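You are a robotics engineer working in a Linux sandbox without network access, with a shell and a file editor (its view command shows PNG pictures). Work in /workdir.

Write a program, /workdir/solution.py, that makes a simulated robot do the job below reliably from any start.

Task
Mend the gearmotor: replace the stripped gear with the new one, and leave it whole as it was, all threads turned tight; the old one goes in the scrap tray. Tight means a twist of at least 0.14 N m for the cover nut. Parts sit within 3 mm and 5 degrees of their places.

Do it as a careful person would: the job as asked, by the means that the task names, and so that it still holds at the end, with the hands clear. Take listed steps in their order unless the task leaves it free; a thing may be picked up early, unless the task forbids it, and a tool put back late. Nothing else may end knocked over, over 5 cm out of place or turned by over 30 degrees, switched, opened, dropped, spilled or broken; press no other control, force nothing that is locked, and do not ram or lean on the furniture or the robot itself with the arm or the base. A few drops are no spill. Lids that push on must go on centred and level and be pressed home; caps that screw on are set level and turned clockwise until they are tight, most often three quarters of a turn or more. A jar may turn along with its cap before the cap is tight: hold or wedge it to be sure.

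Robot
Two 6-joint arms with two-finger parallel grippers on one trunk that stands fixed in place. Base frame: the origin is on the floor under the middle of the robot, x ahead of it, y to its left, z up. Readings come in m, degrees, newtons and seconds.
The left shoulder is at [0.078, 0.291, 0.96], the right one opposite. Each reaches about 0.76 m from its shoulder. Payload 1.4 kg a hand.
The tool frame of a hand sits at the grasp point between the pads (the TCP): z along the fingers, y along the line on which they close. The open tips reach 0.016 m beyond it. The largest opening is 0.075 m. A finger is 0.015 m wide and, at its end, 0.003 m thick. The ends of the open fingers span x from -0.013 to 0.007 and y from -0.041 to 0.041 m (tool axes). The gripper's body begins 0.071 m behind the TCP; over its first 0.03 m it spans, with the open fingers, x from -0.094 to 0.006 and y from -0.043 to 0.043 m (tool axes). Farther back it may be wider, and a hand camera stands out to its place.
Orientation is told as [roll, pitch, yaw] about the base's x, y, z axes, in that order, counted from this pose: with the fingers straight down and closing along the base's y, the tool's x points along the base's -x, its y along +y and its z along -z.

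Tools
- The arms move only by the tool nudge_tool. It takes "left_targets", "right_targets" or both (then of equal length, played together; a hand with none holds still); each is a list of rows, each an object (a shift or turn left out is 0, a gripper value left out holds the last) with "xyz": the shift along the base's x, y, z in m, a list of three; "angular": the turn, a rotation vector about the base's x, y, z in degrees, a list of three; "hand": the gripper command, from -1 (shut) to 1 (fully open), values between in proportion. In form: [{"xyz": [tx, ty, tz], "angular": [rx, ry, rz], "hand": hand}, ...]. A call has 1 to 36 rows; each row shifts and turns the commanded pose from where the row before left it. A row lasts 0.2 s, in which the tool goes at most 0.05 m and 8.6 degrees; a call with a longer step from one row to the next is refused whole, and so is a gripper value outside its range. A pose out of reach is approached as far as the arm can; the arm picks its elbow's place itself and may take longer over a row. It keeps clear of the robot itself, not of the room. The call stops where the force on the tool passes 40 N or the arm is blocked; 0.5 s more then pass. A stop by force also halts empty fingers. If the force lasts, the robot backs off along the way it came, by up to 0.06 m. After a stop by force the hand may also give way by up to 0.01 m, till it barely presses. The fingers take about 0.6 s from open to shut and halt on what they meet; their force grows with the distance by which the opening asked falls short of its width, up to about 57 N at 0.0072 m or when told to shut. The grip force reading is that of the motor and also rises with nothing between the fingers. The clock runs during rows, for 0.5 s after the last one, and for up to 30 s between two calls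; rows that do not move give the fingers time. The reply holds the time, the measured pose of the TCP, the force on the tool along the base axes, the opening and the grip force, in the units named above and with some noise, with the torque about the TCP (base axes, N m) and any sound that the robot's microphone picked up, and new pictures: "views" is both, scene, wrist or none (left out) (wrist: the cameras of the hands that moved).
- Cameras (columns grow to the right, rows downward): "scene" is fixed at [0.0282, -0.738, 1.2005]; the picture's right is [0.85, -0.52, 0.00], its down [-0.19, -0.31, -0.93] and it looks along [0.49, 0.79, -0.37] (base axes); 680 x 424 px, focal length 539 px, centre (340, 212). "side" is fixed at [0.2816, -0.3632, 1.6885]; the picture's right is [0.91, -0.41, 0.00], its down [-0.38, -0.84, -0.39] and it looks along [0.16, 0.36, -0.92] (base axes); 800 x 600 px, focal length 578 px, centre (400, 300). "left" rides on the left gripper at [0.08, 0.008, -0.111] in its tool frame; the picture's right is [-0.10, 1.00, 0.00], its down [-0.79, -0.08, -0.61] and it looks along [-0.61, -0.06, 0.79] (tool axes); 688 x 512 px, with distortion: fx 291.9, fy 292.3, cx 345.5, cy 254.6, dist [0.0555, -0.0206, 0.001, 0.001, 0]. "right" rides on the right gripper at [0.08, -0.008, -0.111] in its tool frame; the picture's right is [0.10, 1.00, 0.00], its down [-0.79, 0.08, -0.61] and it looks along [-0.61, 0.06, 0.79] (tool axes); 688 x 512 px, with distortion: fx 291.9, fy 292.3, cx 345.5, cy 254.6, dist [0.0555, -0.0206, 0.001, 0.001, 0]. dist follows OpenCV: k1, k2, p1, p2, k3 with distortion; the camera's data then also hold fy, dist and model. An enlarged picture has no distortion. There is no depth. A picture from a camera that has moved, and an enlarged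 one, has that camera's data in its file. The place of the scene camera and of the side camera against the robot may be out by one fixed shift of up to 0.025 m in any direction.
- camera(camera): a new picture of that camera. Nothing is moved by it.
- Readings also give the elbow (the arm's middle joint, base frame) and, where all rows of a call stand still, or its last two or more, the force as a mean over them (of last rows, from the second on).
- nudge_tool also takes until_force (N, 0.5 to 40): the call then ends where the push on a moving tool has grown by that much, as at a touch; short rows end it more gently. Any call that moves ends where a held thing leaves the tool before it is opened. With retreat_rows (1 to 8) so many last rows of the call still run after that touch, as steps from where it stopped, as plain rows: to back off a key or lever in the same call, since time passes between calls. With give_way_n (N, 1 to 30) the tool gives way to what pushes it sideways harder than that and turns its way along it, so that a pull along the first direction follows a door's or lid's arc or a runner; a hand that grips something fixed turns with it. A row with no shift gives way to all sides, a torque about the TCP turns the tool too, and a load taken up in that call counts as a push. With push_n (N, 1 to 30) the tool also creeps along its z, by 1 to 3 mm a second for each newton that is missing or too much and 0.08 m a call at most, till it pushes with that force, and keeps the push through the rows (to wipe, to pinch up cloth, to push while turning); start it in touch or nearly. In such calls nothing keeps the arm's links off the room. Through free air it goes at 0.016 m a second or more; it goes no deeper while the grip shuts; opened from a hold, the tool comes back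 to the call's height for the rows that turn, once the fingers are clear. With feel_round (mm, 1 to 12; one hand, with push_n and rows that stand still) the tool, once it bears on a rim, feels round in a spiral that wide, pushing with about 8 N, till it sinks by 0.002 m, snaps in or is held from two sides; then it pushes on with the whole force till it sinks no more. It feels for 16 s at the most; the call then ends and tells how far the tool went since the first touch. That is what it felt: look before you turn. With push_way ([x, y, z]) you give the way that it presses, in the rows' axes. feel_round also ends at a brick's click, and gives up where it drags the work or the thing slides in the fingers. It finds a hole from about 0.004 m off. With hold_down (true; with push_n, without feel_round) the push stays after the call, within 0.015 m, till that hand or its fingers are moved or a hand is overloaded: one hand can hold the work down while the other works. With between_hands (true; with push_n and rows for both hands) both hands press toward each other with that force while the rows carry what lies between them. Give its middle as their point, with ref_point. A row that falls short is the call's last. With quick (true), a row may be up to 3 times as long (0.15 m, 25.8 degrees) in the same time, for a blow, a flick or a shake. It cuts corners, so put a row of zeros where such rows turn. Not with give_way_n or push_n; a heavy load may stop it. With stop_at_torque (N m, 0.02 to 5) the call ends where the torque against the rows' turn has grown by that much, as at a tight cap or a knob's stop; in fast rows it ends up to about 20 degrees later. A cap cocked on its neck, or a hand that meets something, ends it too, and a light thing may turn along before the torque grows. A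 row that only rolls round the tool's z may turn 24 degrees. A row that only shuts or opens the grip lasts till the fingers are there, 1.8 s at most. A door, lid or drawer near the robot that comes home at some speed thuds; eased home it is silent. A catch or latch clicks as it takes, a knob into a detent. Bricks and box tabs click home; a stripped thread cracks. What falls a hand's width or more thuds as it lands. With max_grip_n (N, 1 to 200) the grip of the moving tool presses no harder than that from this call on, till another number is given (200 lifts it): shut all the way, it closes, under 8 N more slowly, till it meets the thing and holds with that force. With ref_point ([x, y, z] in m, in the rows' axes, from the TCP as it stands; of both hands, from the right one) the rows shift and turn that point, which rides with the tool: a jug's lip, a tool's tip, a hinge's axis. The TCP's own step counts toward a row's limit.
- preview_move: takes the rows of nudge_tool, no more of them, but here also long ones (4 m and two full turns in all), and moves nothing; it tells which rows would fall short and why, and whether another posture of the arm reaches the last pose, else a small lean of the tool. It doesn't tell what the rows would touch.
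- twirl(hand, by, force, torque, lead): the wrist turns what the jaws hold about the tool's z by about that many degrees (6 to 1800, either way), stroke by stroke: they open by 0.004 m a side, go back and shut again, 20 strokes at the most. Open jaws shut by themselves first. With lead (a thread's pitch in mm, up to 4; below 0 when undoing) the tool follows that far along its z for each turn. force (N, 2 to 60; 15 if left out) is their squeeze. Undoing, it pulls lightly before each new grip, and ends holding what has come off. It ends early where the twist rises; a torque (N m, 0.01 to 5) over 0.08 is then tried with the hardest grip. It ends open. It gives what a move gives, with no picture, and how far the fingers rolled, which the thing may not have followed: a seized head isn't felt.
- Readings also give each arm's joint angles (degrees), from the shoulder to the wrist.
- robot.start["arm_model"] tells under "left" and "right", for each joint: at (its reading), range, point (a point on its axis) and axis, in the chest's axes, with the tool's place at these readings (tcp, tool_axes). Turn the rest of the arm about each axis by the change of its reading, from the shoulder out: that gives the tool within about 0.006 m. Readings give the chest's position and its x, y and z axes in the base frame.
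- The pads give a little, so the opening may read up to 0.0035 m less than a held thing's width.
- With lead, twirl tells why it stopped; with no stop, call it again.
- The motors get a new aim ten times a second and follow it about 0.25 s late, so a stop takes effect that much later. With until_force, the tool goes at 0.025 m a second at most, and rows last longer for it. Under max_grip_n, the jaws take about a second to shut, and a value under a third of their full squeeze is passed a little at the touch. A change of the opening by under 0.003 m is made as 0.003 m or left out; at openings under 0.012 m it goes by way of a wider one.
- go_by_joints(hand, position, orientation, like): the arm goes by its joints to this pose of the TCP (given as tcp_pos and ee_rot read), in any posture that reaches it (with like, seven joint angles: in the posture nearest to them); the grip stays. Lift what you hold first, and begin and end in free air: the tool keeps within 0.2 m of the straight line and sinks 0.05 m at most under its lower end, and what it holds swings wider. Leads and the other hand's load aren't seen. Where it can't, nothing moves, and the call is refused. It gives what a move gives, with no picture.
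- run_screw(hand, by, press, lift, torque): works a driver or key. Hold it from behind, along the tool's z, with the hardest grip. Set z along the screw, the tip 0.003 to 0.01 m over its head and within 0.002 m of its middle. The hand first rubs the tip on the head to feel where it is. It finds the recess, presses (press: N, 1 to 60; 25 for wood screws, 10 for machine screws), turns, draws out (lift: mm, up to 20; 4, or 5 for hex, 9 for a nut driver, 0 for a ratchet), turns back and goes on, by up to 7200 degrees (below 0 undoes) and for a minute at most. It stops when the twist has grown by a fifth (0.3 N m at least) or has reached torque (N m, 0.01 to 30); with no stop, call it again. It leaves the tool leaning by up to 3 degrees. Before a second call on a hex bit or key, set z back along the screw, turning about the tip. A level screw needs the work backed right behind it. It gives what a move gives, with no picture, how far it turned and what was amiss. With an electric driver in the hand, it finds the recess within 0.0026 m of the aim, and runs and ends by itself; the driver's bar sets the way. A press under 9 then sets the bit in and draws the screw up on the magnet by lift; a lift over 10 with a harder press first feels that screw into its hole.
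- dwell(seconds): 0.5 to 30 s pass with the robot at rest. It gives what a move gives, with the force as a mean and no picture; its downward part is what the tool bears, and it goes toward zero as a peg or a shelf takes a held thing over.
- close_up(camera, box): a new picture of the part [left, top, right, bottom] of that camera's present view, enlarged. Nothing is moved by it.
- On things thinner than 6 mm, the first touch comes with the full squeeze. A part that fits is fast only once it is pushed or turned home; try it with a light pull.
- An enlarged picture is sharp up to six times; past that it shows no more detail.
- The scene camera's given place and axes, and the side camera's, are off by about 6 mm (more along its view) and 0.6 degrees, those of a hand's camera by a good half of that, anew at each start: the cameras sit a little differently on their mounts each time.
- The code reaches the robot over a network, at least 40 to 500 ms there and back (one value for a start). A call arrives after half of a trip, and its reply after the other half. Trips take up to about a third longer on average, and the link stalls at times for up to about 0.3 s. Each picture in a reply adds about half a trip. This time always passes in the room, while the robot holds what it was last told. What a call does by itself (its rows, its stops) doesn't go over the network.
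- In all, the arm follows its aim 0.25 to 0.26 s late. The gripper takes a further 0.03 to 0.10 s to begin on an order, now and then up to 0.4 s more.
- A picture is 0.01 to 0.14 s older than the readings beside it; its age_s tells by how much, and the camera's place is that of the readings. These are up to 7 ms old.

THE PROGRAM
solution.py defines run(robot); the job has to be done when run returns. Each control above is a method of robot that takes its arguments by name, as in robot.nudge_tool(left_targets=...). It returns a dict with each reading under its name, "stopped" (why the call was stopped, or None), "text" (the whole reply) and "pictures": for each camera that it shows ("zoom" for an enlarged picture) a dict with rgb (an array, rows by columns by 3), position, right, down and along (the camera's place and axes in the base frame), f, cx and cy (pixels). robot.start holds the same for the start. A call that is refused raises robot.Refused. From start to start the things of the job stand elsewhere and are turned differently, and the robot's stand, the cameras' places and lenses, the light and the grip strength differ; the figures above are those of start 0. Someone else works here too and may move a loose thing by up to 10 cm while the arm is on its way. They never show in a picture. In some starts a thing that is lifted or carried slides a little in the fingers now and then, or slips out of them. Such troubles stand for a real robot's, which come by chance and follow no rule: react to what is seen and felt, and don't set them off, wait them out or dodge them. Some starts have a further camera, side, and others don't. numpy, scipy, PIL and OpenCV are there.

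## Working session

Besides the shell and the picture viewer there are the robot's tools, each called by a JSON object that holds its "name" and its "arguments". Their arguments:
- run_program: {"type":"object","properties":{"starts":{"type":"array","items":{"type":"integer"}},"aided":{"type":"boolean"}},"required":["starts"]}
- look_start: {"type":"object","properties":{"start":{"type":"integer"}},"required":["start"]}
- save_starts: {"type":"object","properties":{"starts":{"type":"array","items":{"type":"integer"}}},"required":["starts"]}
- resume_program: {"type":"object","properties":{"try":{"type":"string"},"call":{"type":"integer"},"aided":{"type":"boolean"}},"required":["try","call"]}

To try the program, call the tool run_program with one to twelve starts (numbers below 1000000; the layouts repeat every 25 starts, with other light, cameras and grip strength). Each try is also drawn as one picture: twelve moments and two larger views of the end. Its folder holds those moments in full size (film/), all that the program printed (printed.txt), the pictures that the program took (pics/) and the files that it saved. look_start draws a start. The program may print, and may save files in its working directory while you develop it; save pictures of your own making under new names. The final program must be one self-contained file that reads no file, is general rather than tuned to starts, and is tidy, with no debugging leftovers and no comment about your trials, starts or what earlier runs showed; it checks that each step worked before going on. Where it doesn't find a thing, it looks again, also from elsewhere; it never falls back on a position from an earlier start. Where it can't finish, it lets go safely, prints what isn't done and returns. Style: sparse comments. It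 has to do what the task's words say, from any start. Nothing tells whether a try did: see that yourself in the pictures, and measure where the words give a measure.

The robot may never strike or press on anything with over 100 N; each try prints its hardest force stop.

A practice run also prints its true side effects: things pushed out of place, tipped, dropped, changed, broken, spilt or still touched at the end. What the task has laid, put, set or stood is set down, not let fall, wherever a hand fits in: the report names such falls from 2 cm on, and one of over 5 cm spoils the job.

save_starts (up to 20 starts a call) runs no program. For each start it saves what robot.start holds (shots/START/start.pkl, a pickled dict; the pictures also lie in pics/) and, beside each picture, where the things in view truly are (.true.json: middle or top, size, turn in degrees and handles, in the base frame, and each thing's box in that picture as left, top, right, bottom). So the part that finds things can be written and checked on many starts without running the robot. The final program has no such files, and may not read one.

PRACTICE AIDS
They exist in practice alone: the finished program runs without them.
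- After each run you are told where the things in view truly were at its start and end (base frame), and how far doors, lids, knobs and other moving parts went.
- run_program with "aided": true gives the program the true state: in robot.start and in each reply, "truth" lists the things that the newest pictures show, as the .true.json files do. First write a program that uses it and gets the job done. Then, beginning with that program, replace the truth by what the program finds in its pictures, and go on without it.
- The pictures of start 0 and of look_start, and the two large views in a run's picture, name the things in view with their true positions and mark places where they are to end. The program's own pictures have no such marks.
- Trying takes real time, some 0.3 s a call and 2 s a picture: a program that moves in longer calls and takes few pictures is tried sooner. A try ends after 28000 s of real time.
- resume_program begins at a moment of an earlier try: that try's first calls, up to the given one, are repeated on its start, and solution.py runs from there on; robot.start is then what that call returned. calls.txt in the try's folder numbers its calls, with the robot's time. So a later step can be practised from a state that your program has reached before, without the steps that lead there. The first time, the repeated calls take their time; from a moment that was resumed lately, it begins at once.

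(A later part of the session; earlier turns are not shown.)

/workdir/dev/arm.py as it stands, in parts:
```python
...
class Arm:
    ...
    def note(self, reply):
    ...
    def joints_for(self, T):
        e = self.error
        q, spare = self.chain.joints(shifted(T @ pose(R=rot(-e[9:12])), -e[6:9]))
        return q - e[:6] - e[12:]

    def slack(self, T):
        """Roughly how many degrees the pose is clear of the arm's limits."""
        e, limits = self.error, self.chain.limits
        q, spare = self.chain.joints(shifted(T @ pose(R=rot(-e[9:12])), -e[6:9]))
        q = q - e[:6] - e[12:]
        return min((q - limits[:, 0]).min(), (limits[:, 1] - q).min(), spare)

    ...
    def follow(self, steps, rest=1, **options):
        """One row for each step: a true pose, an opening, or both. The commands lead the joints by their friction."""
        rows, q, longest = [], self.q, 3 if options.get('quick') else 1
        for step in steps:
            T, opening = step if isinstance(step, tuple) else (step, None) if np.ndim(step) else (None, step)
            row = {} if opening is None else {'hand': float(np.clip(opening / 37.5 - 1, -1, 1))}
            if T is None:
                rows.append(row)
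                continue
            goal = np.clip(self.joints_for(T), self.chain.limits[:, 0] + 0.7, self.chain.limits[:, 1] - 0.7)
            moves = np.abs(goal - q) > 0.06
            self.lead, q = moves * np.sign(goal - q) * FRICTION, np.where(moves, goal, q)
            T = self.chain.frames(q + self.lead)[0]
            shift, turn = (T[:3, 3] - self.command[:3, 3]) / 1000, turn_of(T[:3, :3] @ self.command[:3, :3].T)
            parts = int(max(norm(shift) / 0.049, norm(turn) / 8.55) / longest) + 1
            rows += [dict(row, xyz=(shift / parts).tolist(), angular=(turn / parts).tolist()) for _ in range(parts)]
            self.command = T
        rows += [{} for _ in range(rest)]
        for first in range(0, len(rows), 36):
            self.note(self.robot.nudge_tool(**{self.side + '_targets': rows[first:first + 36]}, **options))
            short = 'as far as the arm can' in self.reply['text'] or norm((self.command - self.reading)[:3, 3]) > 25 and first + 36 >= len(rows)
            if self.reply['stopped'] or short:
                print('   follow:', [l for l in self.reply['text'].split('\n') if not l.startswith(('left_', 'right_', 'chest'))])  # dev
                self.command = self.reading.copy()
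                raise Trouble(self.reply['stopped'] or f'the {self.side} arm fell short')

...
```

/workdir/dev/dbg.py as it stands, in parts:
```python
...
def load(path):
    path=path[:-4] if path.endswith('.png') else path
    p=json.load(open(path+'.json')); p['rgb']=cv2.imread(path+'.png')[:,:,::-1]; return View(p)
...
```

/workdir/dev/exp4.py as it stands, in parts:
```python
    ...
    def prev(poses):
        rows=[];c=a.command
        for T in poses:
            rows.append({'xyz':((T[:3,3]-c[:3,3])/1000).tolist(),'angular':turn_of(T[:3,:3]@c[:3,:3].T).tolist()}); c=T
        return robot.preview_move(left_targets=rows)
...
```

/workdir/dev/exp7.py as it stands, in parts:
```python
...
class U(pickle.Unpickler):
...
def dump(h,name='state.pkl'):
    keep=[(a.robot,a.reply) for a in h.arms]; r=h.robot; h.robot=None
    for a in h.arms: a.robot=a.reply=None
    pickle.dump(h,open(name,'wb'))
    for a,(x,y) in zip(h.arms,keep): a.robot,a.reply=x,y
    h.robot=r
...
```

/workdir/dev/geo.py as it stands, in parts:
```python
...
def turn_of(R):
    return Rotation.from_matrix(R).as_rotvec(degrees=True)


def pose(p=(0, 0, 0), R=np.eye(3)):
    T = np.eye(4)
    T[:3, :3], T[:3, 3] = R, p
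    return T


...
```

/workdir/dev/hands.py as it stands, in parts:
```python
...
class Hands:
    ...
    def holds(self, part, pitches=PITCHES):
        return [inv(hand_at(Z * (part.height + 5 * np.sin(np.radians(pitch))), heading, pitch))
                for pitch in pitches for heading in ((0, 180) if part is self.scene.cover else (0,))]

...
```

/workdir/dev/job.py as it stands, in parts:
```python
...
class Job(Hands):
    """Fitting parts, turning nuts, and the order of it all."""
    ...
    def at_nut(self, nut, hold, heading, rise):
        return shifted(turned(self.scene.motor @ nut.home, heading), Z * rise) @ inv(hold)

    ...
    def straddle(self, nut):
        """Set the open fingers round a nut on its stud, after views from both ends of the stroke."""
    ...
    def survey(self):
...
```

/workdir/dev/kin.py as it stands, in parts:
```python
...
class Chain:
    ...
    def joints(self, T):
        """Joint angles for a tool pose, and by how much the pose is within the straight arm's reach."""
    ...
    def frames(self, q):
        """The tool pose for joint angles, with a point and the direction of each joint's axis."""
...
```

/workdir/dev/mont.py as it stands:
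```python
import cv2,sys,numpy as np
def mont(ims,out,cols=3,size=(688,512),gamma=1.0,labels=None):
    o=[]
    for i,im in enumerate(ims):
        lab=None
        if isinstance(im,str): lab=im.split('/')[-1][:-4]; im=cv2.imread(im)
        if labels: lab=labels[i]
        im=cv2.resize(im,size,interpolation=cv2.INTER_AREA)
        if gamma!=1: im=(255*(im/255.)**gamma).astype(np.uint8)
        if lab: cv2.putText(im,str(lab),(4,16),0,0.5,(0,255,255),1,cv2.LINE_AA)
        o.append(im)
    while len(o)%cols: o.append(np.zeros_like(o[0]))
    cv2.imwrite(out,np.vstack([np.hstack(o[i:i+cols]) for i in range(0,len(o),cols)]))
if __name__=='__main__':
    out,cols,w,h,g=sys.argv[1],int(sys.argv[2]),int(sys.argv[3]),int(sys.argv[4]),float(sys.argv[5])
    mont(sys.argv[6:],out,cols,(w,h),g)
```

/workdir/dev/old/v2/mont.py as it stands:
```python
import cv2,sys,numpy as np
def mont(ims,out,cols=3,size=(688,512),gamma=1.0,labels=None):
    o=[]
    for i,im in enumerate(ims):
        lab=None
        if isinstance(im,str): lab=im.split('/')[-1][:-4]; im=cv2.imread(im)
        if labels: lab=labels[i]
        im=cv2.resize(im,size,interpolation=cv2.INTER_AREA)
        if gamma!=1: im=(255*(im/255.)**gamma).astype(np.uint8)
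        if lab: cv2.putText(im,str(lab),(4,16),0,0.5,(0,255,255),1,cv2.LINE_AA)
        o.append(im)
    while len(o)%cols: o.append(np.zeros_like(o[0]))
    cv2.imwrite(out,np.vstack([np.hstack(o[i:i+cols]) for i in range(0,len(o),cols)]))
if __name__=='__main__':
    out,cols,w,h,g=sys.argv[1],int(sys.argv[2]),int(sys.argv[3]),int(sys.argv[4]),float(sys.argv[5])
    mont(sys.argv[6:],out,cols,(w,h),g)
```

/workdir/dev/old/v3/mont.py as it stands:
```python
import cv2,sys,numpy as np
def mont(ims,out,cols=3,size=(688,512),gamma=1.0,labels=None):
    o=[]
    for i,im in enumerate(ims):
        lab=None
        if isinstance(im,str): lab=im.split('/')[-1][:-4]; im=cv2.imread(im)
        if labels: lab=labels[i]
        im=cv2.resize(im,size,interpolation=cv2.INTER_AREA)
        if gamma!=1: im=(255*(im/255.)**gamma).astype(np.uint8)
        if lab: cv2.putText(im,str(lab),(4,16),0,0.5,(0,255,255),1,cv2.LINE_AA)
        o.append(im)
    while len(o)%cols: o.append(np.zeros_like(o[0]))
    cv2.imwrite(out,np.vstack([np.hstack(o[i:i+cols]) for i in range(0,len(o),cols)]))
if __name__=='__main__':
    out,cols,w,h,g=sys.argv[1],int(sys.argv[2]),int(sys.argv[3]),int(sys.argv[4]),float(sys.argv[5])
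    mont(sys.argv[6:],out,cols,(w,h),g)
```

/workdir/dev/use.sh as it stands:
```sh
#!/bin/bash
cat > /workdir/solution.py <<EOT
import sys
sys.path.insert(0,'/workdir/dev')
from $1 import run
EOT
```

```bash
cd /workdir; cut -c1-170 runs/016_start0/printed.txt; cut -c1-120 runs/016_start6/printed.txt | sed -n 12,75p; tail -5 runs/016_start0/calls.txt | cut -c1-400; tail -3 runs/016_start16/calls.txt | cut -c1-300
```

```text
variant 1
calibrated True [  80.27    6.34 -111.  ]
calibrated True [  83.47   -9.14 -116.87]
anchor True
anchor True
   fix left True 0.9 maha 1.6 dtool [ 3.51 -5.54  0.42] [-0.1  -0.02 -0.06]
   fix left True 0.93 maha 0.2 dtool [-0.3   0.42  0.22] [0.06 0.05 0.05]
   fix left True 0.91 maha 2.2 dtool [0.38 0.38 1.11] [ 0.09 -0.24 -0.14]
   fix left True 0.86 maha 2.3 dtool [-0.34  0.45  1.24] [ 0.09 -0.13 -0.14]
   fix right True 0.91 maha 0.5 dtool [1.24 1.03 0.81] [-0.13 -0.06 -0.03]
   fix right True 0.9 maha 0.2 dtool [-0.37 -0.    0.5 ] [ 0.02  0.07 -0.01]
   fix right True 0.75 maha 1.4 dtool [ 1.83 -0.44  1.14] [ 0.11 -0.2  -0.03]
   fix right True 0.74 maha 0.4 dtool [ 0.29 -0.37  0.5 ] [-0.02 -0.1   0.  ]
motor [507.14  84.78 740.  ] -87.72473626814644
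plan left 0.0 -128.76534259900086 101.23465740099915
   fix left True 0.89 maha 1.8 dtool [-0.61 -0.09 -2.99] [ 0.51 -0.    0.1 ]
   fix left True 0.93 maha 5.1 dtool [ 1.09  3.24 -0.48] [-0.37 -0.3   0.2 ]
   fix left True 0.9 maha 2.8 dtool [-2.84 -1.03 -0.76] [-0.14  0.36 -0.14]
   78.3 l gripped [-97.75  -0.45 103.08] w 18.3 F [-0.2 -0.2  0.7] T [ 0.04  0.02 -0.02] 
      cmd 1 at 0.0 Tz -0.06 F [ 1.8 -0.1 -0.8] tips [-97.57  -0.38 103.19] w 18.3 []
      cmd 2 at 1.1 Tz -0.12 F [ 0.1 -0.3 -0.5] tips [-98.08  -0.51 103.09] w 18.3 []
      cmd 3 at 1.9 Tz -0.09 F [-0.5  0.1  0.2] tips [-97.93  -0.45 103.06] w 18.3 []
      cmd 4 at 2.9 Tz -0.1 F [1.4 0.3 0.2] tips [-97.85  -0.34 103.03] w 18.3 []
      cmd 5 at 3.9 Tz -0.09 F [-1.5  1.  -1.8] tips [-97.6   -0.82 102.96] w 18.3 []
      cmd 6 at 5.0 Tz -0.05 F [-0.9  0.4 -0.2] tips [-97.98  -0.47 103.03] w 18.3 []
      cmd 8 at 7.2 Tz -0.03 F [ 2.1 -0.8 -0.1] tips [-98.28  -0.2  103.18] w 18.3 []
      cmd 10 at 9.4 Tz -0.05 F [ 1.2 -0.8  0.3] tips [-98.39  -0.4  103.06] w 18.3 []
      cmd 12 at 11.2 Tz -0.08 F [ 1.9 -1.2  0.9] tips [-98.29  -0.47 103.1 ] w 18.3 []
      cmd 16 at 15.4 Tz -0.05 F [-1.6 -0.6 -0.1] tips [-98.3   -0.59 103.06] w 18.3 []
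      cmd 20 at 19.7 Tz -0.02 F [-2.1  0.  -0.2] tips [-98.38  -0.7  103.11] w 18.3 []
      cmd 24 at 23.5 Tz -0.01 F [ 0.8 -1.2 -0.3] tips [-98.43  -0.26 103.08] w 18.3 []
  100.1 l high [-97.17  -1.29 103.43] w 18.3 F [ 4.7 -0.7  0.3] T [0.05 0.27 0.  ] 
  102.3 l back [-96.33  -1.2  102.54] w 18.3 F [-5.6  0.9 -0.4] T [-0.15 -0.12  0.06] 
from +20
      cmd -4 at -3.4 Tz 0.04 F [ 1.2 -0.5  0.2] tips [-96.93  -0.41 103.04] w 18.3 []
      cmd -8 at -7.1 Tz 0.0 F [ 2.  -1.2  0.2] tips [-97.2   -0.39 103.2 ] w 18.3 []
      cmd -10 at -9.1 Tz 0.03 F [-2.   0.7 -0.6] tips [-96.62  -1.02 103.15] w 18.3 []
      cmd -12 at -11.3 Tz 0.05 F [-1.8  0.5  0.1] tips [-96.81  -0.61 103.15] w 18.3 []
      cmd -14 at -13.3 Tz 0.09 F [-0.9  0.1 -0.6] tips [-96.41  -0.75 103.19] w 18.3 []
      cmd -16 at -14.9 Tz 0.08 F [-2.5 -0.9  0. ] tips [-96.48  -1.1  103.12] w 18.3 []
      cmd -18 at -16.9 Tz 0.07 F [-2.7  0.2  0.5] tips [-96.28  -1.05 103.05] w 18.3 []
      cmd -20 at -18.6 Tz 0.18 F [-0.8 -0.4  1.1] tips [-97.13  -0.62 102.62] w 18.3 []
      cmd -22 at -20.8 Tz 0.11 F [-2.2 -1.1  0.9] tips [-96.6   -0.8  103.16] w 18.3 []
      cmd -24 at -22.6 Tz 0.14 F [-2.4 -0.5 -0.3] tips [-96.38  -1.11 103.18] w 18.3 []
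      cmd -26 at -24.2 Tz 0.16 F [ 0.2 -1.4 -0.1] tips [-96.16  -1.   103.16] w 18.3 []
      cmd -28 at -26.4 Tz 0.18 F [-1.7  0.1 -0.2] tips [-96.44  -1.17 103.11] w 18.3 []
      cmd -30 at -28.0 Tz 0.17 F [ 1.1 -1.5  1.3] tips [-96.12  -0.8  102.9 ] w 18.3 []
      cmd -32 at -30.0 Tz 0.2 F [ 2.  -0.7 -0.4] tips [-96.32  -0.68 103.16] w 18.3 []
      cmd -34 at -32.2 Tz 0.22 F [ 1.8 -1.1  0.6] tips [-95.83  -0.9  103.18] w 18.3 []
      cmd -36 at -34.0 Tz 0.23 F [ 0.4 -0.7  0.8] tips [-95.83  -0.82 102.95] w 18.3 []
      cmd -40 at -37.7 Tz 0.28 F [-1.3  0.9  0.4] tips [-95.76  -1.28 103.13] w 18.3 []
      cmd -44 at -41.4 Tz 0.28 F [ 1.5 -1.5  0.4] tips [-95.56  -0.79 103.28] w 18.3 []
      cmd -48 at -45.2 Tz 0.29 F [-2.3 -0.1  0.7] tips [-95.74  -1.41 103.23] w 18.3 []
      cmd -52 at -49.0 Tz 0.38 F [ 2.1 -1.5  1.1] tips [-95.58  -0.81 103.47] w 18.3 []
      cmd -56 at -52.7 Tz 0.35 F [-1.7 -1.5  0.2] tips [-95.58  -1.18 103.28] w 18.3 []
      cmd -60 at -56.9 Tz 0.36 F [-1.9 -0.6  0. ] tips [-95.49  -1.2  103.22] w 18.6 []
      cmd -64 at -61.3 Tz 0.27 F [ 0.5 -0.8  0.6] tips [-95.62  -1.14 103.31] w 18.6 []
      cmd -68 at -66.1 Tz 0.25 F [-1.  -0.4  0.3] tips [-96.14  -1.65 103.08] w 18.6 []
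      cmd -72 at -70.1 Tz 0.17 F [-0.6 -1.3  1.2] tips [-96.12  -1.48 103.31] w 18.6 []
      cmd -76 at -74.8 Tz 0.15 F [ 0.  -0.9  0. ] tips [-96.    -1.46 103.45] w 18.6 []
      cmd -80 at -78.6 Tz 0.14 F [-2.3  0.6 -0.2] tips [-95.7   -1.73 103.29] w 18.3 []
      cmd -84 at -81.7 Tz 0.27 F [ 1.  -0.7  0.7] tips [-95.32  -1.41 103.32] w 18.3 []
plan right 19.999999999999993 -39.81789111447473 110.18210888552527
   fix right False 0.41 maha 22.1 dtool [0. 0. 0.] [0. 0. 0.]
   fix right True 0.87 maha 3.6 dtool [-3.49  1.79 -3.8 ] [-0.22 -0.04  0.62]
   fix right True 0.9 maha 5.1 dtool [ 0.69 -2.3  -0.85] [-0.57  0.   -0.67]
  185.3 r gripped [ 97.47  -1.22 108.44] w 18.3 F [-1.6 -1.1 -0.3] T [-0.03  0.04 -0.04] 
   follow: ['time: 187.8', "right joints allow a turn about the tool's z of: [10.0, -40.0]"]
Traceback (most recent call last):
  File "/workdir/dev/exp11.py", line 25, in run
    arm.follow(h.arc(nut,hold,low,high,rise,THREAD),quick=True,rest=0); rise+=THREAD*(high-low)/360; hd=high; h.st(arm,'turned')
    ~~~~~~~~~~^^^^^^^^^^^^^^^^^^^^^^^^^^^^^^^^^^^^^^^^^^^^^^^^^^^^^^^^
  File "/workdir/dev/arm.py", line 131, in follow
    raise Trouble(self.reply['stopped'] or f'the {self.side} arm fell short')
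arm.Trouble: the right arm fell short
plan left 0.0 -112.2918691268682 117.7081308731318
   fix left True 0.91 maha 3.6 dtool [-1.95 -2.46 -0.15] [-0.31 -0.14 -0.08]
   fix left True 0.86 maha 2.0 dtool [-0.56  0.25  1.22] [-0.03 -0.5   0.1 ]
   fix left True 0.66 maha 6.1 dtool [ 0.54 -0.81 -3.25] [ 0.42  0.21 -0.01]
   76.4 l gripped [-98.14  -0.72 102.99] w 18.6 F [ 0.9 -0.2  0.3] T [ 0.07  0.04 -0.03] 
      cmd 1 at 0.1 Tz -0.04 F [-1.2  0.4  0.1] tips [-96.95  -0.88 102.97] w 18.6 []
      cmd 2 at 0.7 Tz -0.13 F [ 0.4  0.4 -0.7] tips [-97.47  -0.91 102.97] w 18.6 []
      cmd 3 at 2.1 Tz -0.04 F [0.3 1.  0.1] tips [-97.14  -0.87 102.96] w 18.6 []
      cmd 4 at 2.8 Tz -0.03 F [1.3 1.9 0.9] tips [-97.56  -0.85 102.98] w 18.6 []
      cmd 5 at 4.0 Tz -0.05 F [0.9 0.  0.2] tips [-97.48  -1.19 103.18] w 18.6 []
      cmd 6 at 4.7 Tz -0.05 F [ 0.7  1.3 -0.2] tips [-97.62  -0.98 102.99] w 18.6 []
      cmd 8 at 7.1 Tz -0.07 F [1.3 0.  0.6] tips [-97.97  -0.49 103.01] w 18.6 []
      cmd 10 at 9.1 Tz -0.07 F [-1.4 -0.4  0.1] tips [-97.93  -0.71 102.94] w 18.6 []
      cmd 12 at 11.4 Tz -0.04 F [ 1.9 -0.8  0.9] tips [-97.97  -0.75 102.96] w 18.6 []
      cmd 16 at 15.4 Tz -0.04 F [ 1.5 -0.5 -0.3] tips [-97.65  -0.56 103.02] w 18.6 []
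      cmd 20 at 19.3 Tz 0.0 F [1.4 0.2 0.1] tips [-97.72  -0.57 103.04] w 18.6 []
      cmd 24 at 23.5 Tz -0.04 F [ 1.1 -0.6  0.4] tips [-97.29  -0.54 103.09] w 18.6 []
   98.6 l high [-96.34   1.08 102.8 ] w 18.6 F [ 1.  -0.2  1.8] T [ 0.08 -0.16 -0.04] 
  100.6 l back [-95.62  -0.89 102.97] w 18.6 F [-1.8 -1.6  0. ] T [0.26 0.11 0.03] 
from +20
      cmd -4 at -3.3 Tz 0.05 F [-0.7 -0.2  0.1] tips [-96.08  -0.87 103.  ] w 18.6 []
      cmd -8 at -7.0 Tz 0.07 F [-1.7 -0.4 -0.5] tips [-96.19  -0.61 103.06] w 18.6 []
      cmd -10 at -9.5 Tz 0.07 F [-1.6  0.  -0.9] tips [-95.95  -0.47 103.14] w 18.6 []
      cmd -12 at -10.7 Tz 0.08 F [ 2.7 -0.6  0.2] tips [-97.12  -0.72 103.04] w 18.6 []
      cmd -14 at -12.9 Tz 0.09 F [ 1.5 -0.5  0.1] tips [-96.28  -0.48 103.22] w 18.6 []
      cmd -16 at -14.9 Tz 0.11 F [ 1.3 -0.4 -0.4] tips [-96.34  -0.45 103.21] w 18.6 []
      cmd -18 at -17.1 Tz 0.11 F [ 2.  -0.9  0.3] tips [-96.4   -0.44 103.18] w 18.6 []
      cmd -20 at -18.8 Tz 0.12 F [-0.8 -0.6  0.5] tips [-96.55  -0.69 103.18] w 18.6 []
      cmd -22 at -20.6 Tz 0.13 F [-1.  -1.3  0.5] tips [-96.59  -0.66 103.27] w 18.6 []
      cmd -24 at -22.7 Tz 0.14 F [ 0.2 -0.7 -0.7] tips [-96.37  -0.44 103.25] w 18.6 []
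      cmd -26 at -24.3 Tz 0.17 F [ 2.4 -1.1 -0.1] tips [-96.41  -0.59 103.16] w 18.6 []
      cmd -28 at -26.3 Tz 0.12 F [-0.3 -0.7 -0.7] tips [-96.27  -0.6  103.14] w 18.6 []
      cmd -30 at -28.1 Tz 0.17 F [ 1.7 -0.3  1.1] tips [-96.43  -0.55 103.24] w 18.6 []
      cmd -32 at -30.2 Tz 0.21 F [0.4 0.4 1.4] tips [-96.38  -0.53 103.23] w 18.6 []
      cmd -34 at -32.0 Tz 0.2 F [ 0.4 -0.4 -0.2] tips [-96.29  -0.73 103.12] w 18.6 []
      cmd -36 at -33.9 Tz 0.22 F [ 2.5 -0.8  1.3] tips [-96.35  -0.51 103.11] w 18.6 []
      cmd -40 at -38.2 Tz 0.21 F [ 0.2 -1.4  0.2] tips [-96.56  -0.02 103.02] w 18.6 []
      cmd -44 at -42.7 Tz 0.18 F [-2.  -1.2  0.2] tips [-96.24   0.5  102.91] w 18.6 []
      cmd -48 at -46.9 Tz 0.12 F [ 0.2 -0.5 -0.5] tips [-95.82   1.14 103.11] w 18.6 []
      cmd -52 at -50.6 Tz 0.17 F [ 1.  -0.3  0.5] tips [-95.49   1.66 103.22] w 18.3 []
      cmd -56 at -53.6 Tz 0.23 F [ 0.8 -0.9  1.1] tips [-95.5    1.58 103.24] w 18.3 []
      cmd -60 at -57.6 Tz 0.25 F [ 1.2 -1.3  0.2] tips [-95.32   1.62 103.17] w 18.3 []
      cmd -64 at -61.5 Tz 0.3 F [ 0.2 -1.5 -0.1] tips [-95.23   1.44 103.26] w 18.3 []
      cmd -68 at -65.0 Tz 0.31 F [-0.7 -0.8  0.8] tips [-95.14   1.52 103.17] w 18.3 []
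      cmd -72 at -69.3 Tz 0.34 F [ 0.9 -0.2  1.2] tips [-95.05   1.42 103.22] w 18.3 []
      cmd -76 at -73.0 Tz 0.32 F [ 0.5 -0.6 -1. ] tips [-95.05   1.42 103.25] w 18.6 []
      cmd -80 at -77.4 Tz 0.33 F [ 1.4 -0.4 -0.3] tips [-95.26   1.45 103.07] w 18.6 []
      cmd -84 at -81.7 Tz 0.31 F [ 1.4 -0.8  1.4] tips [-95.65   1.17 103.1 ] w 18.6 []
plan left 9.999999999999975 -129.99008202370945 90.00991797629055
   fix left True 0.84 maha 2.0 dtool [-0.5  -1.36  1.73] [ 0.02 -0.15 -0.  ]
   fix left True 0.85 maha 2.5 dtool [ 1.37  1.67 -0.19] [ 0.26 -0.26 -0.02]
   fix left True 0.85 maha 1.2 dtool [-1.56  0.15 -1.79] [0.05 0.4  0.08]
  178.7 l gripped [ 96.72   0.88 106.05] w 18.6 F [-0.9  1.9 -0.4] T [-0.02 -0.08  0.  ] 
  182.3 l turned [100.89  -1.04 106.25] w 18.3 F [-4.1  2.4 -0.6] T [-0.01 -0.24 -0.04] 
  188.7 l gripped [ 97.66   0.51 106.57] w 18.6 F [-1.7  1.  -0.3] T [-0.1  -0.05  0.02] 
  191.9 l turned [100.24  -0.54 106.85] w 18.3 F [-3.1  0.   0.2] T [ 0.09  0.   -0.02] 
  195.9 l before twirl [ 98.38  -0.37 103.82] w 29.4 F [ 3.6 -1.4 -0.2] T [0.09 0.   0.04] 
['fingers rolled: 157.0', 'strokes: 4']
  259.8 l twirl [ 99.19   0.26 105.61] w 75.0 F [-0.3  0.  -0.4] T [-0.04 -0.02 -0.01] 
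heading -129.61973983465754 -129.99008202370945 90.00991797629055
  268.3 l gripped [ 98.03   0.12 105.09] w 18.6 F [ 1.9 -0.5  1.5] T [ 0.01  0.   -0.02] 
      cmd 1 at 0.4 Tz -0.05 F [ 1.1 -1.1  1.6] tips [ 98.28  -0.06 105.29] w 18.6 []
      cmd 2 at 1.4 Tz 0.0 F [ 1.  -0.9  0.9] tips [ 98.32  -0.03 105.3 ] w 18.6 []
      cmd 3 at 2.3 Tz -0.02 F [ 0.8 -1.1  0.4] tips [ 98.34   0.01 105.32] w 18.6 []
97 180.3 s nudge_tool
98 182.1 s nudge_tool
99 183.9 s nudge_tool
100 185.3 s nudge_tool
101 187.8 s nudge_tool
33 36.2 s camera
34 36.4 s close_up
35 44.3 s nudge_tool
```

```bash
cd /workdir; ls runs/016_start16 runs/016_start16/film runs/016_start0/film; cat > /tmp/t1.py <<'E'
import sys; sys.path.insert(0,'/workdir/dev')
from dbg import *
class R: pass
r=R(); r.start=pickle.load(open('/workdir/shots/16/start.pkl','rb'))
h=Job(r); sc=h.scene; sc.motor=pose([480.7,-233.7,740],rot(Z*-133.9)); arm=h.arms[1]
print(arm.chain.limits, arm.chain.wrist, arm.chain.drop)
nut=sc.nuts[0]; hold=h.holds(nut)[1]
for hd in range(-85,120,20): 
    T=h.at_nut(nut,hold,hd,25); print(hd,arm.joints_for(T),arm.slack(T))
print(r.start['arm_model']['right']['range'])
print(r.start['text'])
E
python /tmp/t1.py
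```

```text
runs/016_start0/film:
00_0s.png
01_14s.png
02_34s.png
03_49s.png
04_66s.png
05_78s.png
06_98s.png
07_111s.png
08_124s.png
09_138s.png
10_171s.png
11_188s.png

runs/016_start16:
calls.txt
film
film.png
log.pkl
pics
printed.txt
solution.py

runs/016_start16/film:
00_0s.png
01_7s.png
02_7s.png
03_13s.png
04_19s.png
05_25s.png
06_25s.png
07_30s.png
08_36s.png
09_44s.png
10_44s.png
11_44s.png
[[-148.  173.]
 [ -88.  118.]
 [   2.  175.]
 [ -88.   88.]
 [   2.  178.]
 [-118.  118.]] [ -44.09    0.   -166.23] 74.07982494805056
-85 [14.43 70.75 13.77 97.14 80.14 99.58] -9.13754274319642
-65 [14.44 69.01 17.28 91.86 80.17 79.28] -3.861522801983824
-45 [14.58 67.29 20.8  86.81 81.39 59.2 ] 0.9709930260460169
-25 [14.85 66.39 22.67 83.22 83.61 39.42] 1.5582713683334077
-5 [15.21 65.93 23.68 81.   86.56 19.93] 1.929759388812954
15 [15.62 65.78 24.01 80.21 89.89  0.61] 2.0599467281588204
35 [ 16.03  65.91  23.72  80.9   93.24 -18.7 ] 1.9452953479609505
55 [ 16.4   66.35  22.76  83.04  96.22 -38.18] 1.588757343606403
75 [ 16.67  67.22  20.95  86.54  98.5  -57.93] 1.0135836901941957
95 [ 16.83  68.84  17.61  91.47  99.79 -78.  ] -3.473171752439214
115 [ 16.84  70.75  13.77  96.92  99.9  -98.28] -8.918269834084342
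[[-148.0, 173.0], [-88.0, 118.0], [0.0, 0.0], [2.0, 175.0], [-88.0, 88.0], [2.0, 178.0], [-118.0, 118.0]]
time: 0.0
left_tcp_pos: [0.3067, 0.2982, 1.0113]
left_ee_rot: [-0.3, -0.2, -0.5]
left_contact_force: [-0.7, 0.2, 0.6]
left_torque: [-0.02, 0.01, 0.02]
left_width: 0.0751
left_grasp_force: 0.0
left_joint angles: [0.2, 4.1, 0.0, 93.1, 82.5, 89.7, -0.3]
left_elbow: [0.0991, 0.2999, 1.223]
right_tcp_pos: [0.3101, -0.423, 1.0117]
right_ee_rot: [-0.1, -0.3, 0.0]
right_contact_force: [0.2, 0.5, -0.5]
right_torque: [0.0, -0.04, 0.01]
right_width: 0.0751
right_grasp_force: 0.0
right_joint angles: [-22.7, 10.4, 0.0, 86.0, 83.4, 90.0, -22.8]
right_elbow: [0.1222, -0.3261, 1.22]
chest position: [-0.0002, 0.0001, 0.96]
chest axes: [[1.0, 0.0, 0.0], [0.0, 1.0, 0.0], [0.0, 0.0, 1.0]]
```

View /workdir/runs/016_start16/film.png

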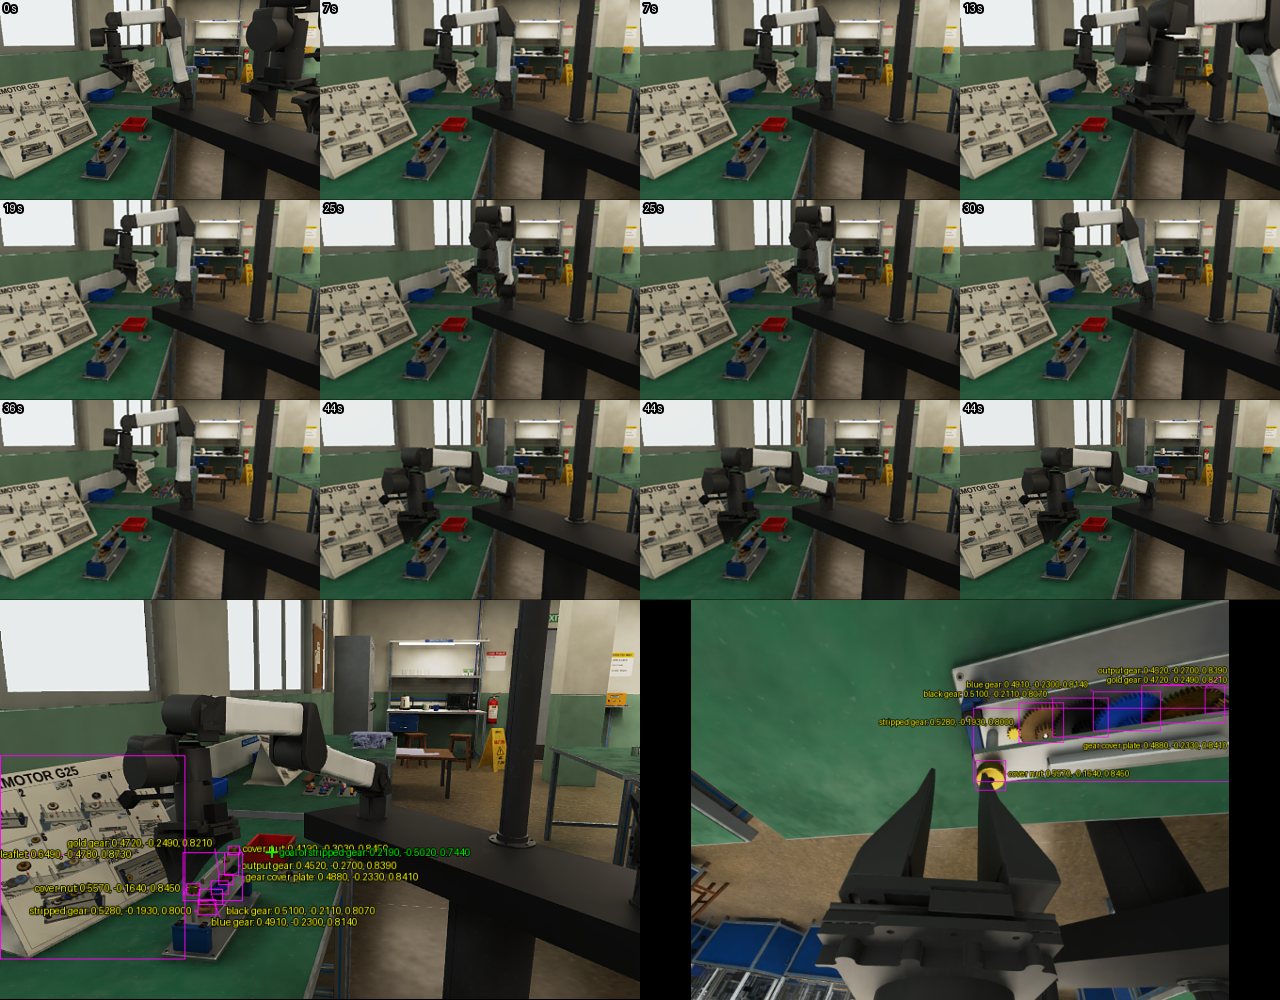

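```bash
cd /workdir; python - <<'E'
p='dev/arm.py'; s=open(p).read()
s=s.replace("""print('   follow:', [l for l in self.reply['text'].split('\\n') if not l.startswith(('left_', 'right_', 'chest'))])  # dev""",
"""print('   follow:', [l for l in self.reply['text'].split('\\n') if not l.startswith('chest') and not (l.startswith(('left_', 'right_')) and len(l) < 75)], 'q', self.q, 'cmd', self.chain.joints(self.command)[0], (self.command - self.reading)[:3, 3])  # dev""")
open(p,'w').write(s)
E
cat > dev/exp12.py <<'E'
from exp7 import *
def run(robot):
    h=Job(robot); sc=h.scene
    try:
        h.survey(); dump(h)
        nut=sc.nuts[0]; arm,hold,low,high=h.straddle(nut); hd=(low+high)/2
    except Exception: traceback.print_exc(); print(h.busy.reply['text'])
E
bash dev/use.sh exp12
```

```text
(no output)
```

{"name": "run_program", "arguments": {"starts": [16]}}

```text
start 16: the program ran to its end; ended at 44 s after 35 calls; force stops 0; side effects: none; picture: runs/017_start16/film.png
truly, at the start (base frame, m): new gear middle [0.472, -0.338, 0.751], turned 100.0 degrees; black gear middle [0.51, -0.211, 0.807], turned -135.0 degrees; blue gear middle [0.491, -0.23, 0.814], turned -135.0 degrees; gold gear middle [0.472, -0.249, 0.821], turned -135.0 degrees; output gear middle [0.452, -0.27, 0.839], turned -135.0 degrees; gear cover plate middle [0.488, -0.233, 0.841], turned -135.0 degrees; cover nut middle [0.557, -0.164, 0.845], turned -135.0 degrees; cover nut middle [0.419, -0.303, 0.845], turned -135.0 degrees; stripped gear middle [0.528, -0.193, 0.8], turned -135.0 degrees; scrap tray top [0.219, -0.502, 0.744], turned -135.0 degrees; scrap tray middle [0.219, -0.502, 0.757], turned -135.0 degrees; leaflet middle [0.649, -0.478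, 0.873], turned -149.0 degrees
truly, at the end (base frame, m): new gear middle [0.472, -0.338, 0.751], turned 100.0 degrees; black gear middle [0.51, -0.211, 0.807], turned -135.0 degrees; blue gear middle [0.491, -0.23, 0.814], turned -135.0 degrees; gold gear middle [0.472, -0.249, 0.821], turned -135.0 degrees; output gear middle [0.452, -0.27, 0.839], turned -135.0 degrees; gear cover plate middle [0.488, -0.233, 0.841], turned -135.0 degrees; cover nut middle [0.557, -0.164, 0.845], turned -135.0 degrees; cover nut middle [0.419, -0.303, 0.845], turned -135.0 degrees; stripped gear middle [0.528, -0.193, 0.8], turned -135.0 degrees; scrap tray top [0.219, -0.502, 0.744], turned -135.0 degrees; leaflet middle [0.649, -0.478, 0.873], turned -149.0 degrees
calibrated True [  84.23    6.44 -110.31]
calibrated True [  80.92   -6.26 -112.64]
anchor False
anchor True
   fix right True 0.84 maha 1.3 dtool [-1.79 -5.66  1.06] [-0.22  0.01 -0.  ]
   fix right True 0.92 maha 1.0 dtool [-0.31  0.77 -1.42] [-0.04  0.22 -0.15]
   fix right True 0.93 maha 0.5 dtool [ 0.61 -0.12  0.67] [ 0.   -0.25  0.12]
   fix right True 0.78 maha 0.9 dtool [-0.06 -0.1   0.49] [ 0.13  0.04 -0.07]
   fix right True 0.9 maha 1.1 dtool [-0.53 -0.62  0.42] [-0.04  0.06  0.03]
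motor [ 480.99 -234.4   740.  ] -134.01533317558616
plan right 9.999999999999975 -89.60523721690734 120.39476278309266
   follow: ['time: 44.1', "right joints allow a turn about the tool's z of: [0.0, -10.0]"] q [  16.94   62.41   30.64   78.47  101.09 -103.81] cmd [  17.11   62.11   31.2    85.41  100.72 -103.4 ] [-30.04  -8.77  -3.79]
Traceback (most recent call last):
  File "/workdir/dev/exp12.py", line 6, in run
    nut=sc.nuts[0]; arm,hold,low,high=h.straddle(nut); hd=(low+high)/2
                                      ~~~~~~~~~~^^^^^
  File "/workdir/dev/job.py", line 94, in straddle
    self.travel(arm, self.at_nut(nut, hold, heading, 25), opening=30)
    ~~~~~~~~~~~^^^^^^^^^^^^^^^^^^^^^^^^^^^^^^^^^^^^^^^^^^^^^^^^^^^^^^
  File "/workdir/dev/hands.py", line 50, in travel
    arm.follow(steps + last, rest=0)
    ~~~~~~~~~~^^^^^^^^^^^^^^^^^^^^^^
  File "/workdir/dev/arm.py", line 131, in follow
    raise Trouble(self.reply['stopped'] or f'the {self.side} arm fell short')
arm.Trouble: the right arm fell short
time: 44.1
left_tcp_pos: [0.2833, 0.4046, 1.0003]
left_ee_rot: [0.1, -7.8, 24.9]
left_contact_force: [0.3, -0.5, 0.2]
left_torque: [0.01, 0.02, -0.03]
left_width: 0.0751
left_grasp_force: 0.0
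left_joint angles: [-25.0, -3.0, 0.0, 102.0, 73.1, 90.0, -0.1]
left_elbow: [0.066, 0.3029, 1.224]
right_tcp_pos: [0.5874, -0.1497, 0.888]
right_ee_rot: [-11.0, -8.6, 122.4]
right_contact_force: [-4.2, -1.2, -2.1]
right_torque: [0.12, -0.29, 0.03]
right_width: 0.03
right_grasp_force: 0.0
right_joint angles: [16.9, 62.3, 0.0, 30.9, 78.3, 78.9, -103.8]
right_elbow: [0.3032, -0.226, 1.0831]
right joints allow a turn about the tool's z of: [0.0, -10.0]
chest position: [-0.0002, 0.0001, 0.96]
chest axes: [[1.0, 0.0, 0.0], [0.0, 1.0, 0.0], [0.0, 0.0, 1.0]]
```

```bash
cd /workdir; cat > dev/exp13.py <<'E'
from exp7 import *
import re
def preview(arm,qs):
    rows=[]; C=arm.command
    for q in qs:
        T=arm.chain.frames(np.array(q,float))[0]
        rows.append({'xyz':((T-C)[:3,3]/1000).tolist(),'angular':turn_of(T[:3,:3]@C[:3,:3].T).tolist()}); C=T
    return arm.robot.preview_move(**{arm.side+'_targets':rows})
def run(robot):
    arm=Arm(robot,'right'); first=True; out={}
    for tilt in (60,70,80,90,100,110,120):
        line=[]
        for roll in (-115,-100,-85,-70,-45,0,45,70,85,100,115):
            P=list(range(56,88,2))
            qs=[[0,20,70,56,tilt,roll/2]]+[[0,20,70,p,tilt,roll] for p in P]
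            r=preview(arm,qs); out[tilt,roll]=r['text']
            if first or (tilt,roll)==(100,-100): print({k:v for k,v in r.items() if k!='pictures'}); first=False
    pickle.dump(out,open('prev.pkl','wb'))
E
bash dev/use.sh exp13
```

```text
(no output)
```

{"name": "run_program", "arguments": {"starts": [16]}}

```text
start 16: the program ran to its end; ended at 5 s after 77 calls; force stops 0; side effects: none; picture: runs/018_start16/film.png
truly, at the start (base frame, m): new gear middle [0.472, -0.338, 0.751], turned 100.0 degrees; black gear middle [0.51, -0.211, 0.807], turned -135.0 degrees; blue gear middle [0.491, -0.23, 0.814], turned -135.0 degrees; gold gear middle [0.472, -0.249, 0.821], turned -135.0 degrees; output gear middle [0.452, -0.27, 0.839], turned -135.0 degrees; gear cover plate middle [0.488, -0.233, 0.841], turned -135.0 degrees; cover nut middle [0.557, -0.164, 0.845], turned -135.0 degrees; cover nut middle [0.419, -0.303, 0.845], turned -135.0 degrees; stripped gear middle [0.528, -0.193, 0.8], turned -135.0 degrees; scrap tray top [0.219, -0.502, 0.744], turned -135.0 degrees; scrap tray middle [0.219, -0.502, 0.757], turned -135.0 degrees; leaflet middle [0.649, -0.478, 0.873], turned -149.0 degrees
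truly, at the end (base frame, m): new gear middle [0.472, -0.338, 0.751], turned 100.0 degrees; black gear middle [0.51, -0.211, 0.807], turned -135.0 degrees; blue gear middle [0.491, -0.23, 0.814], turned -135.0 degrees; gold gear middle [0.472, -0.249, 0.821], turned -135.0 degrees; output gear middle [0.452, -0.27, 0.839], turned -135.0 degrees; gear cover plate middle [0.488, -0.233, 0.841], turned -135.0 degrees; cover nut middle [0.557, -0.164, 0.845], turned -135.0 degrees; cover nut middle [0.419, -0.303, 0.845], turned -135.0 degrees; stripped gear middle [0.528, -0.193, 0.8], turned -135.0 degrees; scrap tray top [0.219, -0.502, 0.744], turned -135.0 degrees; scrap tray middle [0.219, -0.502, 0.757], turned -135.0 degrees; leaflet middle [0.649, -0.478, 0.873], turned -149.0 degrees
{'stopped': None, 'text': 'every row is in reach', 'every row is in reach': ''}
{'stopped': None, 'text': 'every row is in reach', 'every row is in reach': ''}
```

```bash
cd /workdir; python - <<'E'
import pickle
d=pickle.load(open('runs/018_start16/prev.pkl','rb'))
for k,v in d.items():
    if v!='every row is in reach': print(k,v[:330].replace('\n',' | '))
E
```

```text
(no output)
```

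```bash
cd /workdir; cat > /tmp/t2.py <<'E'
import sys; sys.path.insert(0,'/workdir/dev')
from exp7 import *
import glob
for f in sorted(glob.glob('/workdir/runs/*/state.pkl')):
    try: o=U(open(f,'rb')).load()
    except Exception as e: print(f,e); continue
    for a in o.arms: print(f[14:26],a.side,a.anchored,a.error[:12], 'sd',np.sqrt(np.diag(a.doubt))[:6])
E
python /tmp/t2.py; python - <<'E'
import pickle,sys
sys.path.insert(0,'/workdir/dev')
import numpy as np
np.set_printoptions(suppress=True,linewidth=200,precision=1)
import glob
for f in sorted(glob.glob('/workdir/runs/01[0-6]*/log.pkl')):
    try: D=pickle.load(open(f,'rb'))
    except Exception as e: print(f,e); continue
    for side in('left','right'):
        Q=np.array([l['q'] for l in D['log'] if l['side']==side])
        if len(Q): print(f[14:26],side,'max',Q.max(0),'min',Q.min(0))
E
```

```text
010_start16/ left True [  0.83  -0.67   0.72   1.86  -0.94  -0.42 -15.39  13.04   1.38   0.04   0.04  -0.02] sd [1.63 1.25 1.82 1.42 0.78 1.67]
010_start16/ right True [ 0.97  0.78 -1.47  4.08 -1.37  0.01  3.65 -5.93 -4.12  0.34  0.17  0.83] sd [0.17 0.22 0.27 0.26 0.09 0.37]
010_start20/ left True [ 1.04 -0.36 -1.06  0.14  0.65  1.09 -1.74 -5.58  0.82  0.32  0.23  0.29] sd [0.18 0.28 0.46 0.43 0.12 0.4 ]
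010_start20/ right True [ 1.23  0.18 -1.46 -1.28 -0.52  0.05 -0.24 -6.99  0.49  0.05 -0.   -0.01] sd [1.2  1.15 1.69 1.25 0.72 1.24]
010_start23/ left True [ 0.05  0.59 -0.52 -0.54  0.88 -0.14 -6.91  0.3   3.61  0.4   0.27  0.36] sd [0.13 0.29 0.29 0.19 0.09 0.39]
010_start23/ right True [-1.4   1.   -1.17 -0.3   2.04 -1.42 -9.42  5.38  5.19 -0.18  0.47 -0.35] sd [0.36 0.48 0.57 0.47 0.17 0.54]
010_start6/s left True [ 0.95  0.14 -0.43 -0.64 -0.79  0.54 -9.53 -3.66  1.64  0.05  0.11  0.29] sd [0.11 0.22 0.27 0.2  0.08 0.34]
010_start6/s right True [  3.24  -0.67   0.6    1.    -1.6   -1.05  11.31 -20.81   0.37   0.06  -0.    -0.04] sd [1.45 1.22 1.76 1.3  0.68 1.45]
017_start16/ left False [0. 0. 0. 0. 0. 0. 0. 0. 0. 0. 0. 0.] sd [4.  2.5 2.5 2.5 2.5 2.5]
017_start16/ right True [ 0.68 -0.09  0.87  2.87 -1.33  0.54  8.77 -5.24  1.96 -0.04 -0.11  0.05] sd [0.41 0.56 1.23 1.13 0.53 0.6 ]
010_start16/ left max [-14.9  30.3  82.1  75.2  90.1   0.4] min [-38.2  14.8  67.2  74.3  89.8  -0.3]
010_start16/ right max [ 38.1  63.6 131.4  79.3 101.  113.8] min [ -50.3   -3.7   29.4   32.8   82.  -110.9]
010_start20/ left max [ 49.7  45.9 107.5  75.3  90.8 113.6] min [ -38.5   -3.7   63.9   43.5   88.7 -114. ]
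010_start20/ right max [38.1 31.6 82.2 75.6 90.3  0.1] min [14.7 14.5 65.2 75.4 90.1 -0.5]
010_start23/ left max [ 25.   55.7 121.8  87.9 112.9 112.7] min [ -51.8   -3.1   41.8   13.5   61.5 -111.1]
010_start23/ right max [ 38.1  65.2 102.2  88.3 108.3  84.7] min [-25.   -3.7  25.3  26.6  68.8 -79.8]
010_start6/l left max [ 49.9  58.3 125.4  86.6 100.6 111. ] min [ -37.9   -3.4   39.8   24.2   80.7 -110.6]
010_start6/l right max [38.  31.  81.9 75.5 90.4  0.2] min [14.8 15.  66.2 74.9 89.9 -0.4]Traceback (most recent call last):
  File "<stdin>", line 10, in <module>
KeyError: 'log'
```

View /workdir/runs/017_start16/film/11_44s.png

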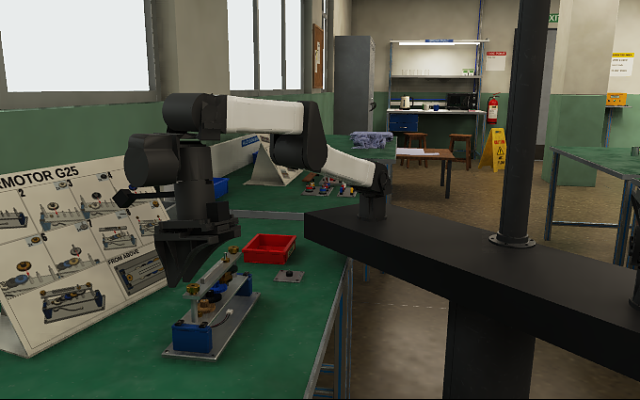

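```bash
cd /workdir; cat > dev/exp14.py <<'E'
from exp7 import *
def run(robot):
    arms=[Arm(robot,'left'),Arm(robot,'right')]
    def ramp(goals):
        q0=[a.chain.joints(a.command)[0] for a in arms]
        n=int(max(np.abs(g-q).max() for g,q in zip(goals,q0))/5)+1; rows={}
        for a,q,g in zip(arms,q0,goals):
            rs=[]
            for s in np.arange(1,n+1)/n:
                T=a.chain.frames(q+(g-q)*s)[0]
                rs.append({'xyz':((T-a.command)[:3,3]/1000).tolist(),'angular':turn_of(T[:3,:3]@a.command[:3,:3].T).tolist()}); a.command=T
            rows[a.side+'_targets']=rs[:36]
        r=robot.nudge_tool(**rows,quick=True)
        for a in arms: a.note(r)
        return r
    G=lambda p,t,r,sh=15,el=72:[np.array([20*np.sign(a.chain.base[1]),sh,el,p,t,r],float) for a in arms]
    ramp(G(70,90,0))
    for roll in (0,-55,-105,0,55,105):
        for tilt in ((75,90,105) if roll else (90,)):
            ramp(G(74,tilt,roll)); r=ramp(G(87,tilt,roll))
            print(roll,tilt,[(a.q[3:].round(1).tolist(),round(norm(a.force),1)) for a in arms],r['stopped'],[l[-14:] for l in r['text'].split('\n') if 'allow' in l or 'reach' in l])
E
bash dev/use.sh exp14
```

```text
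(no output)
```

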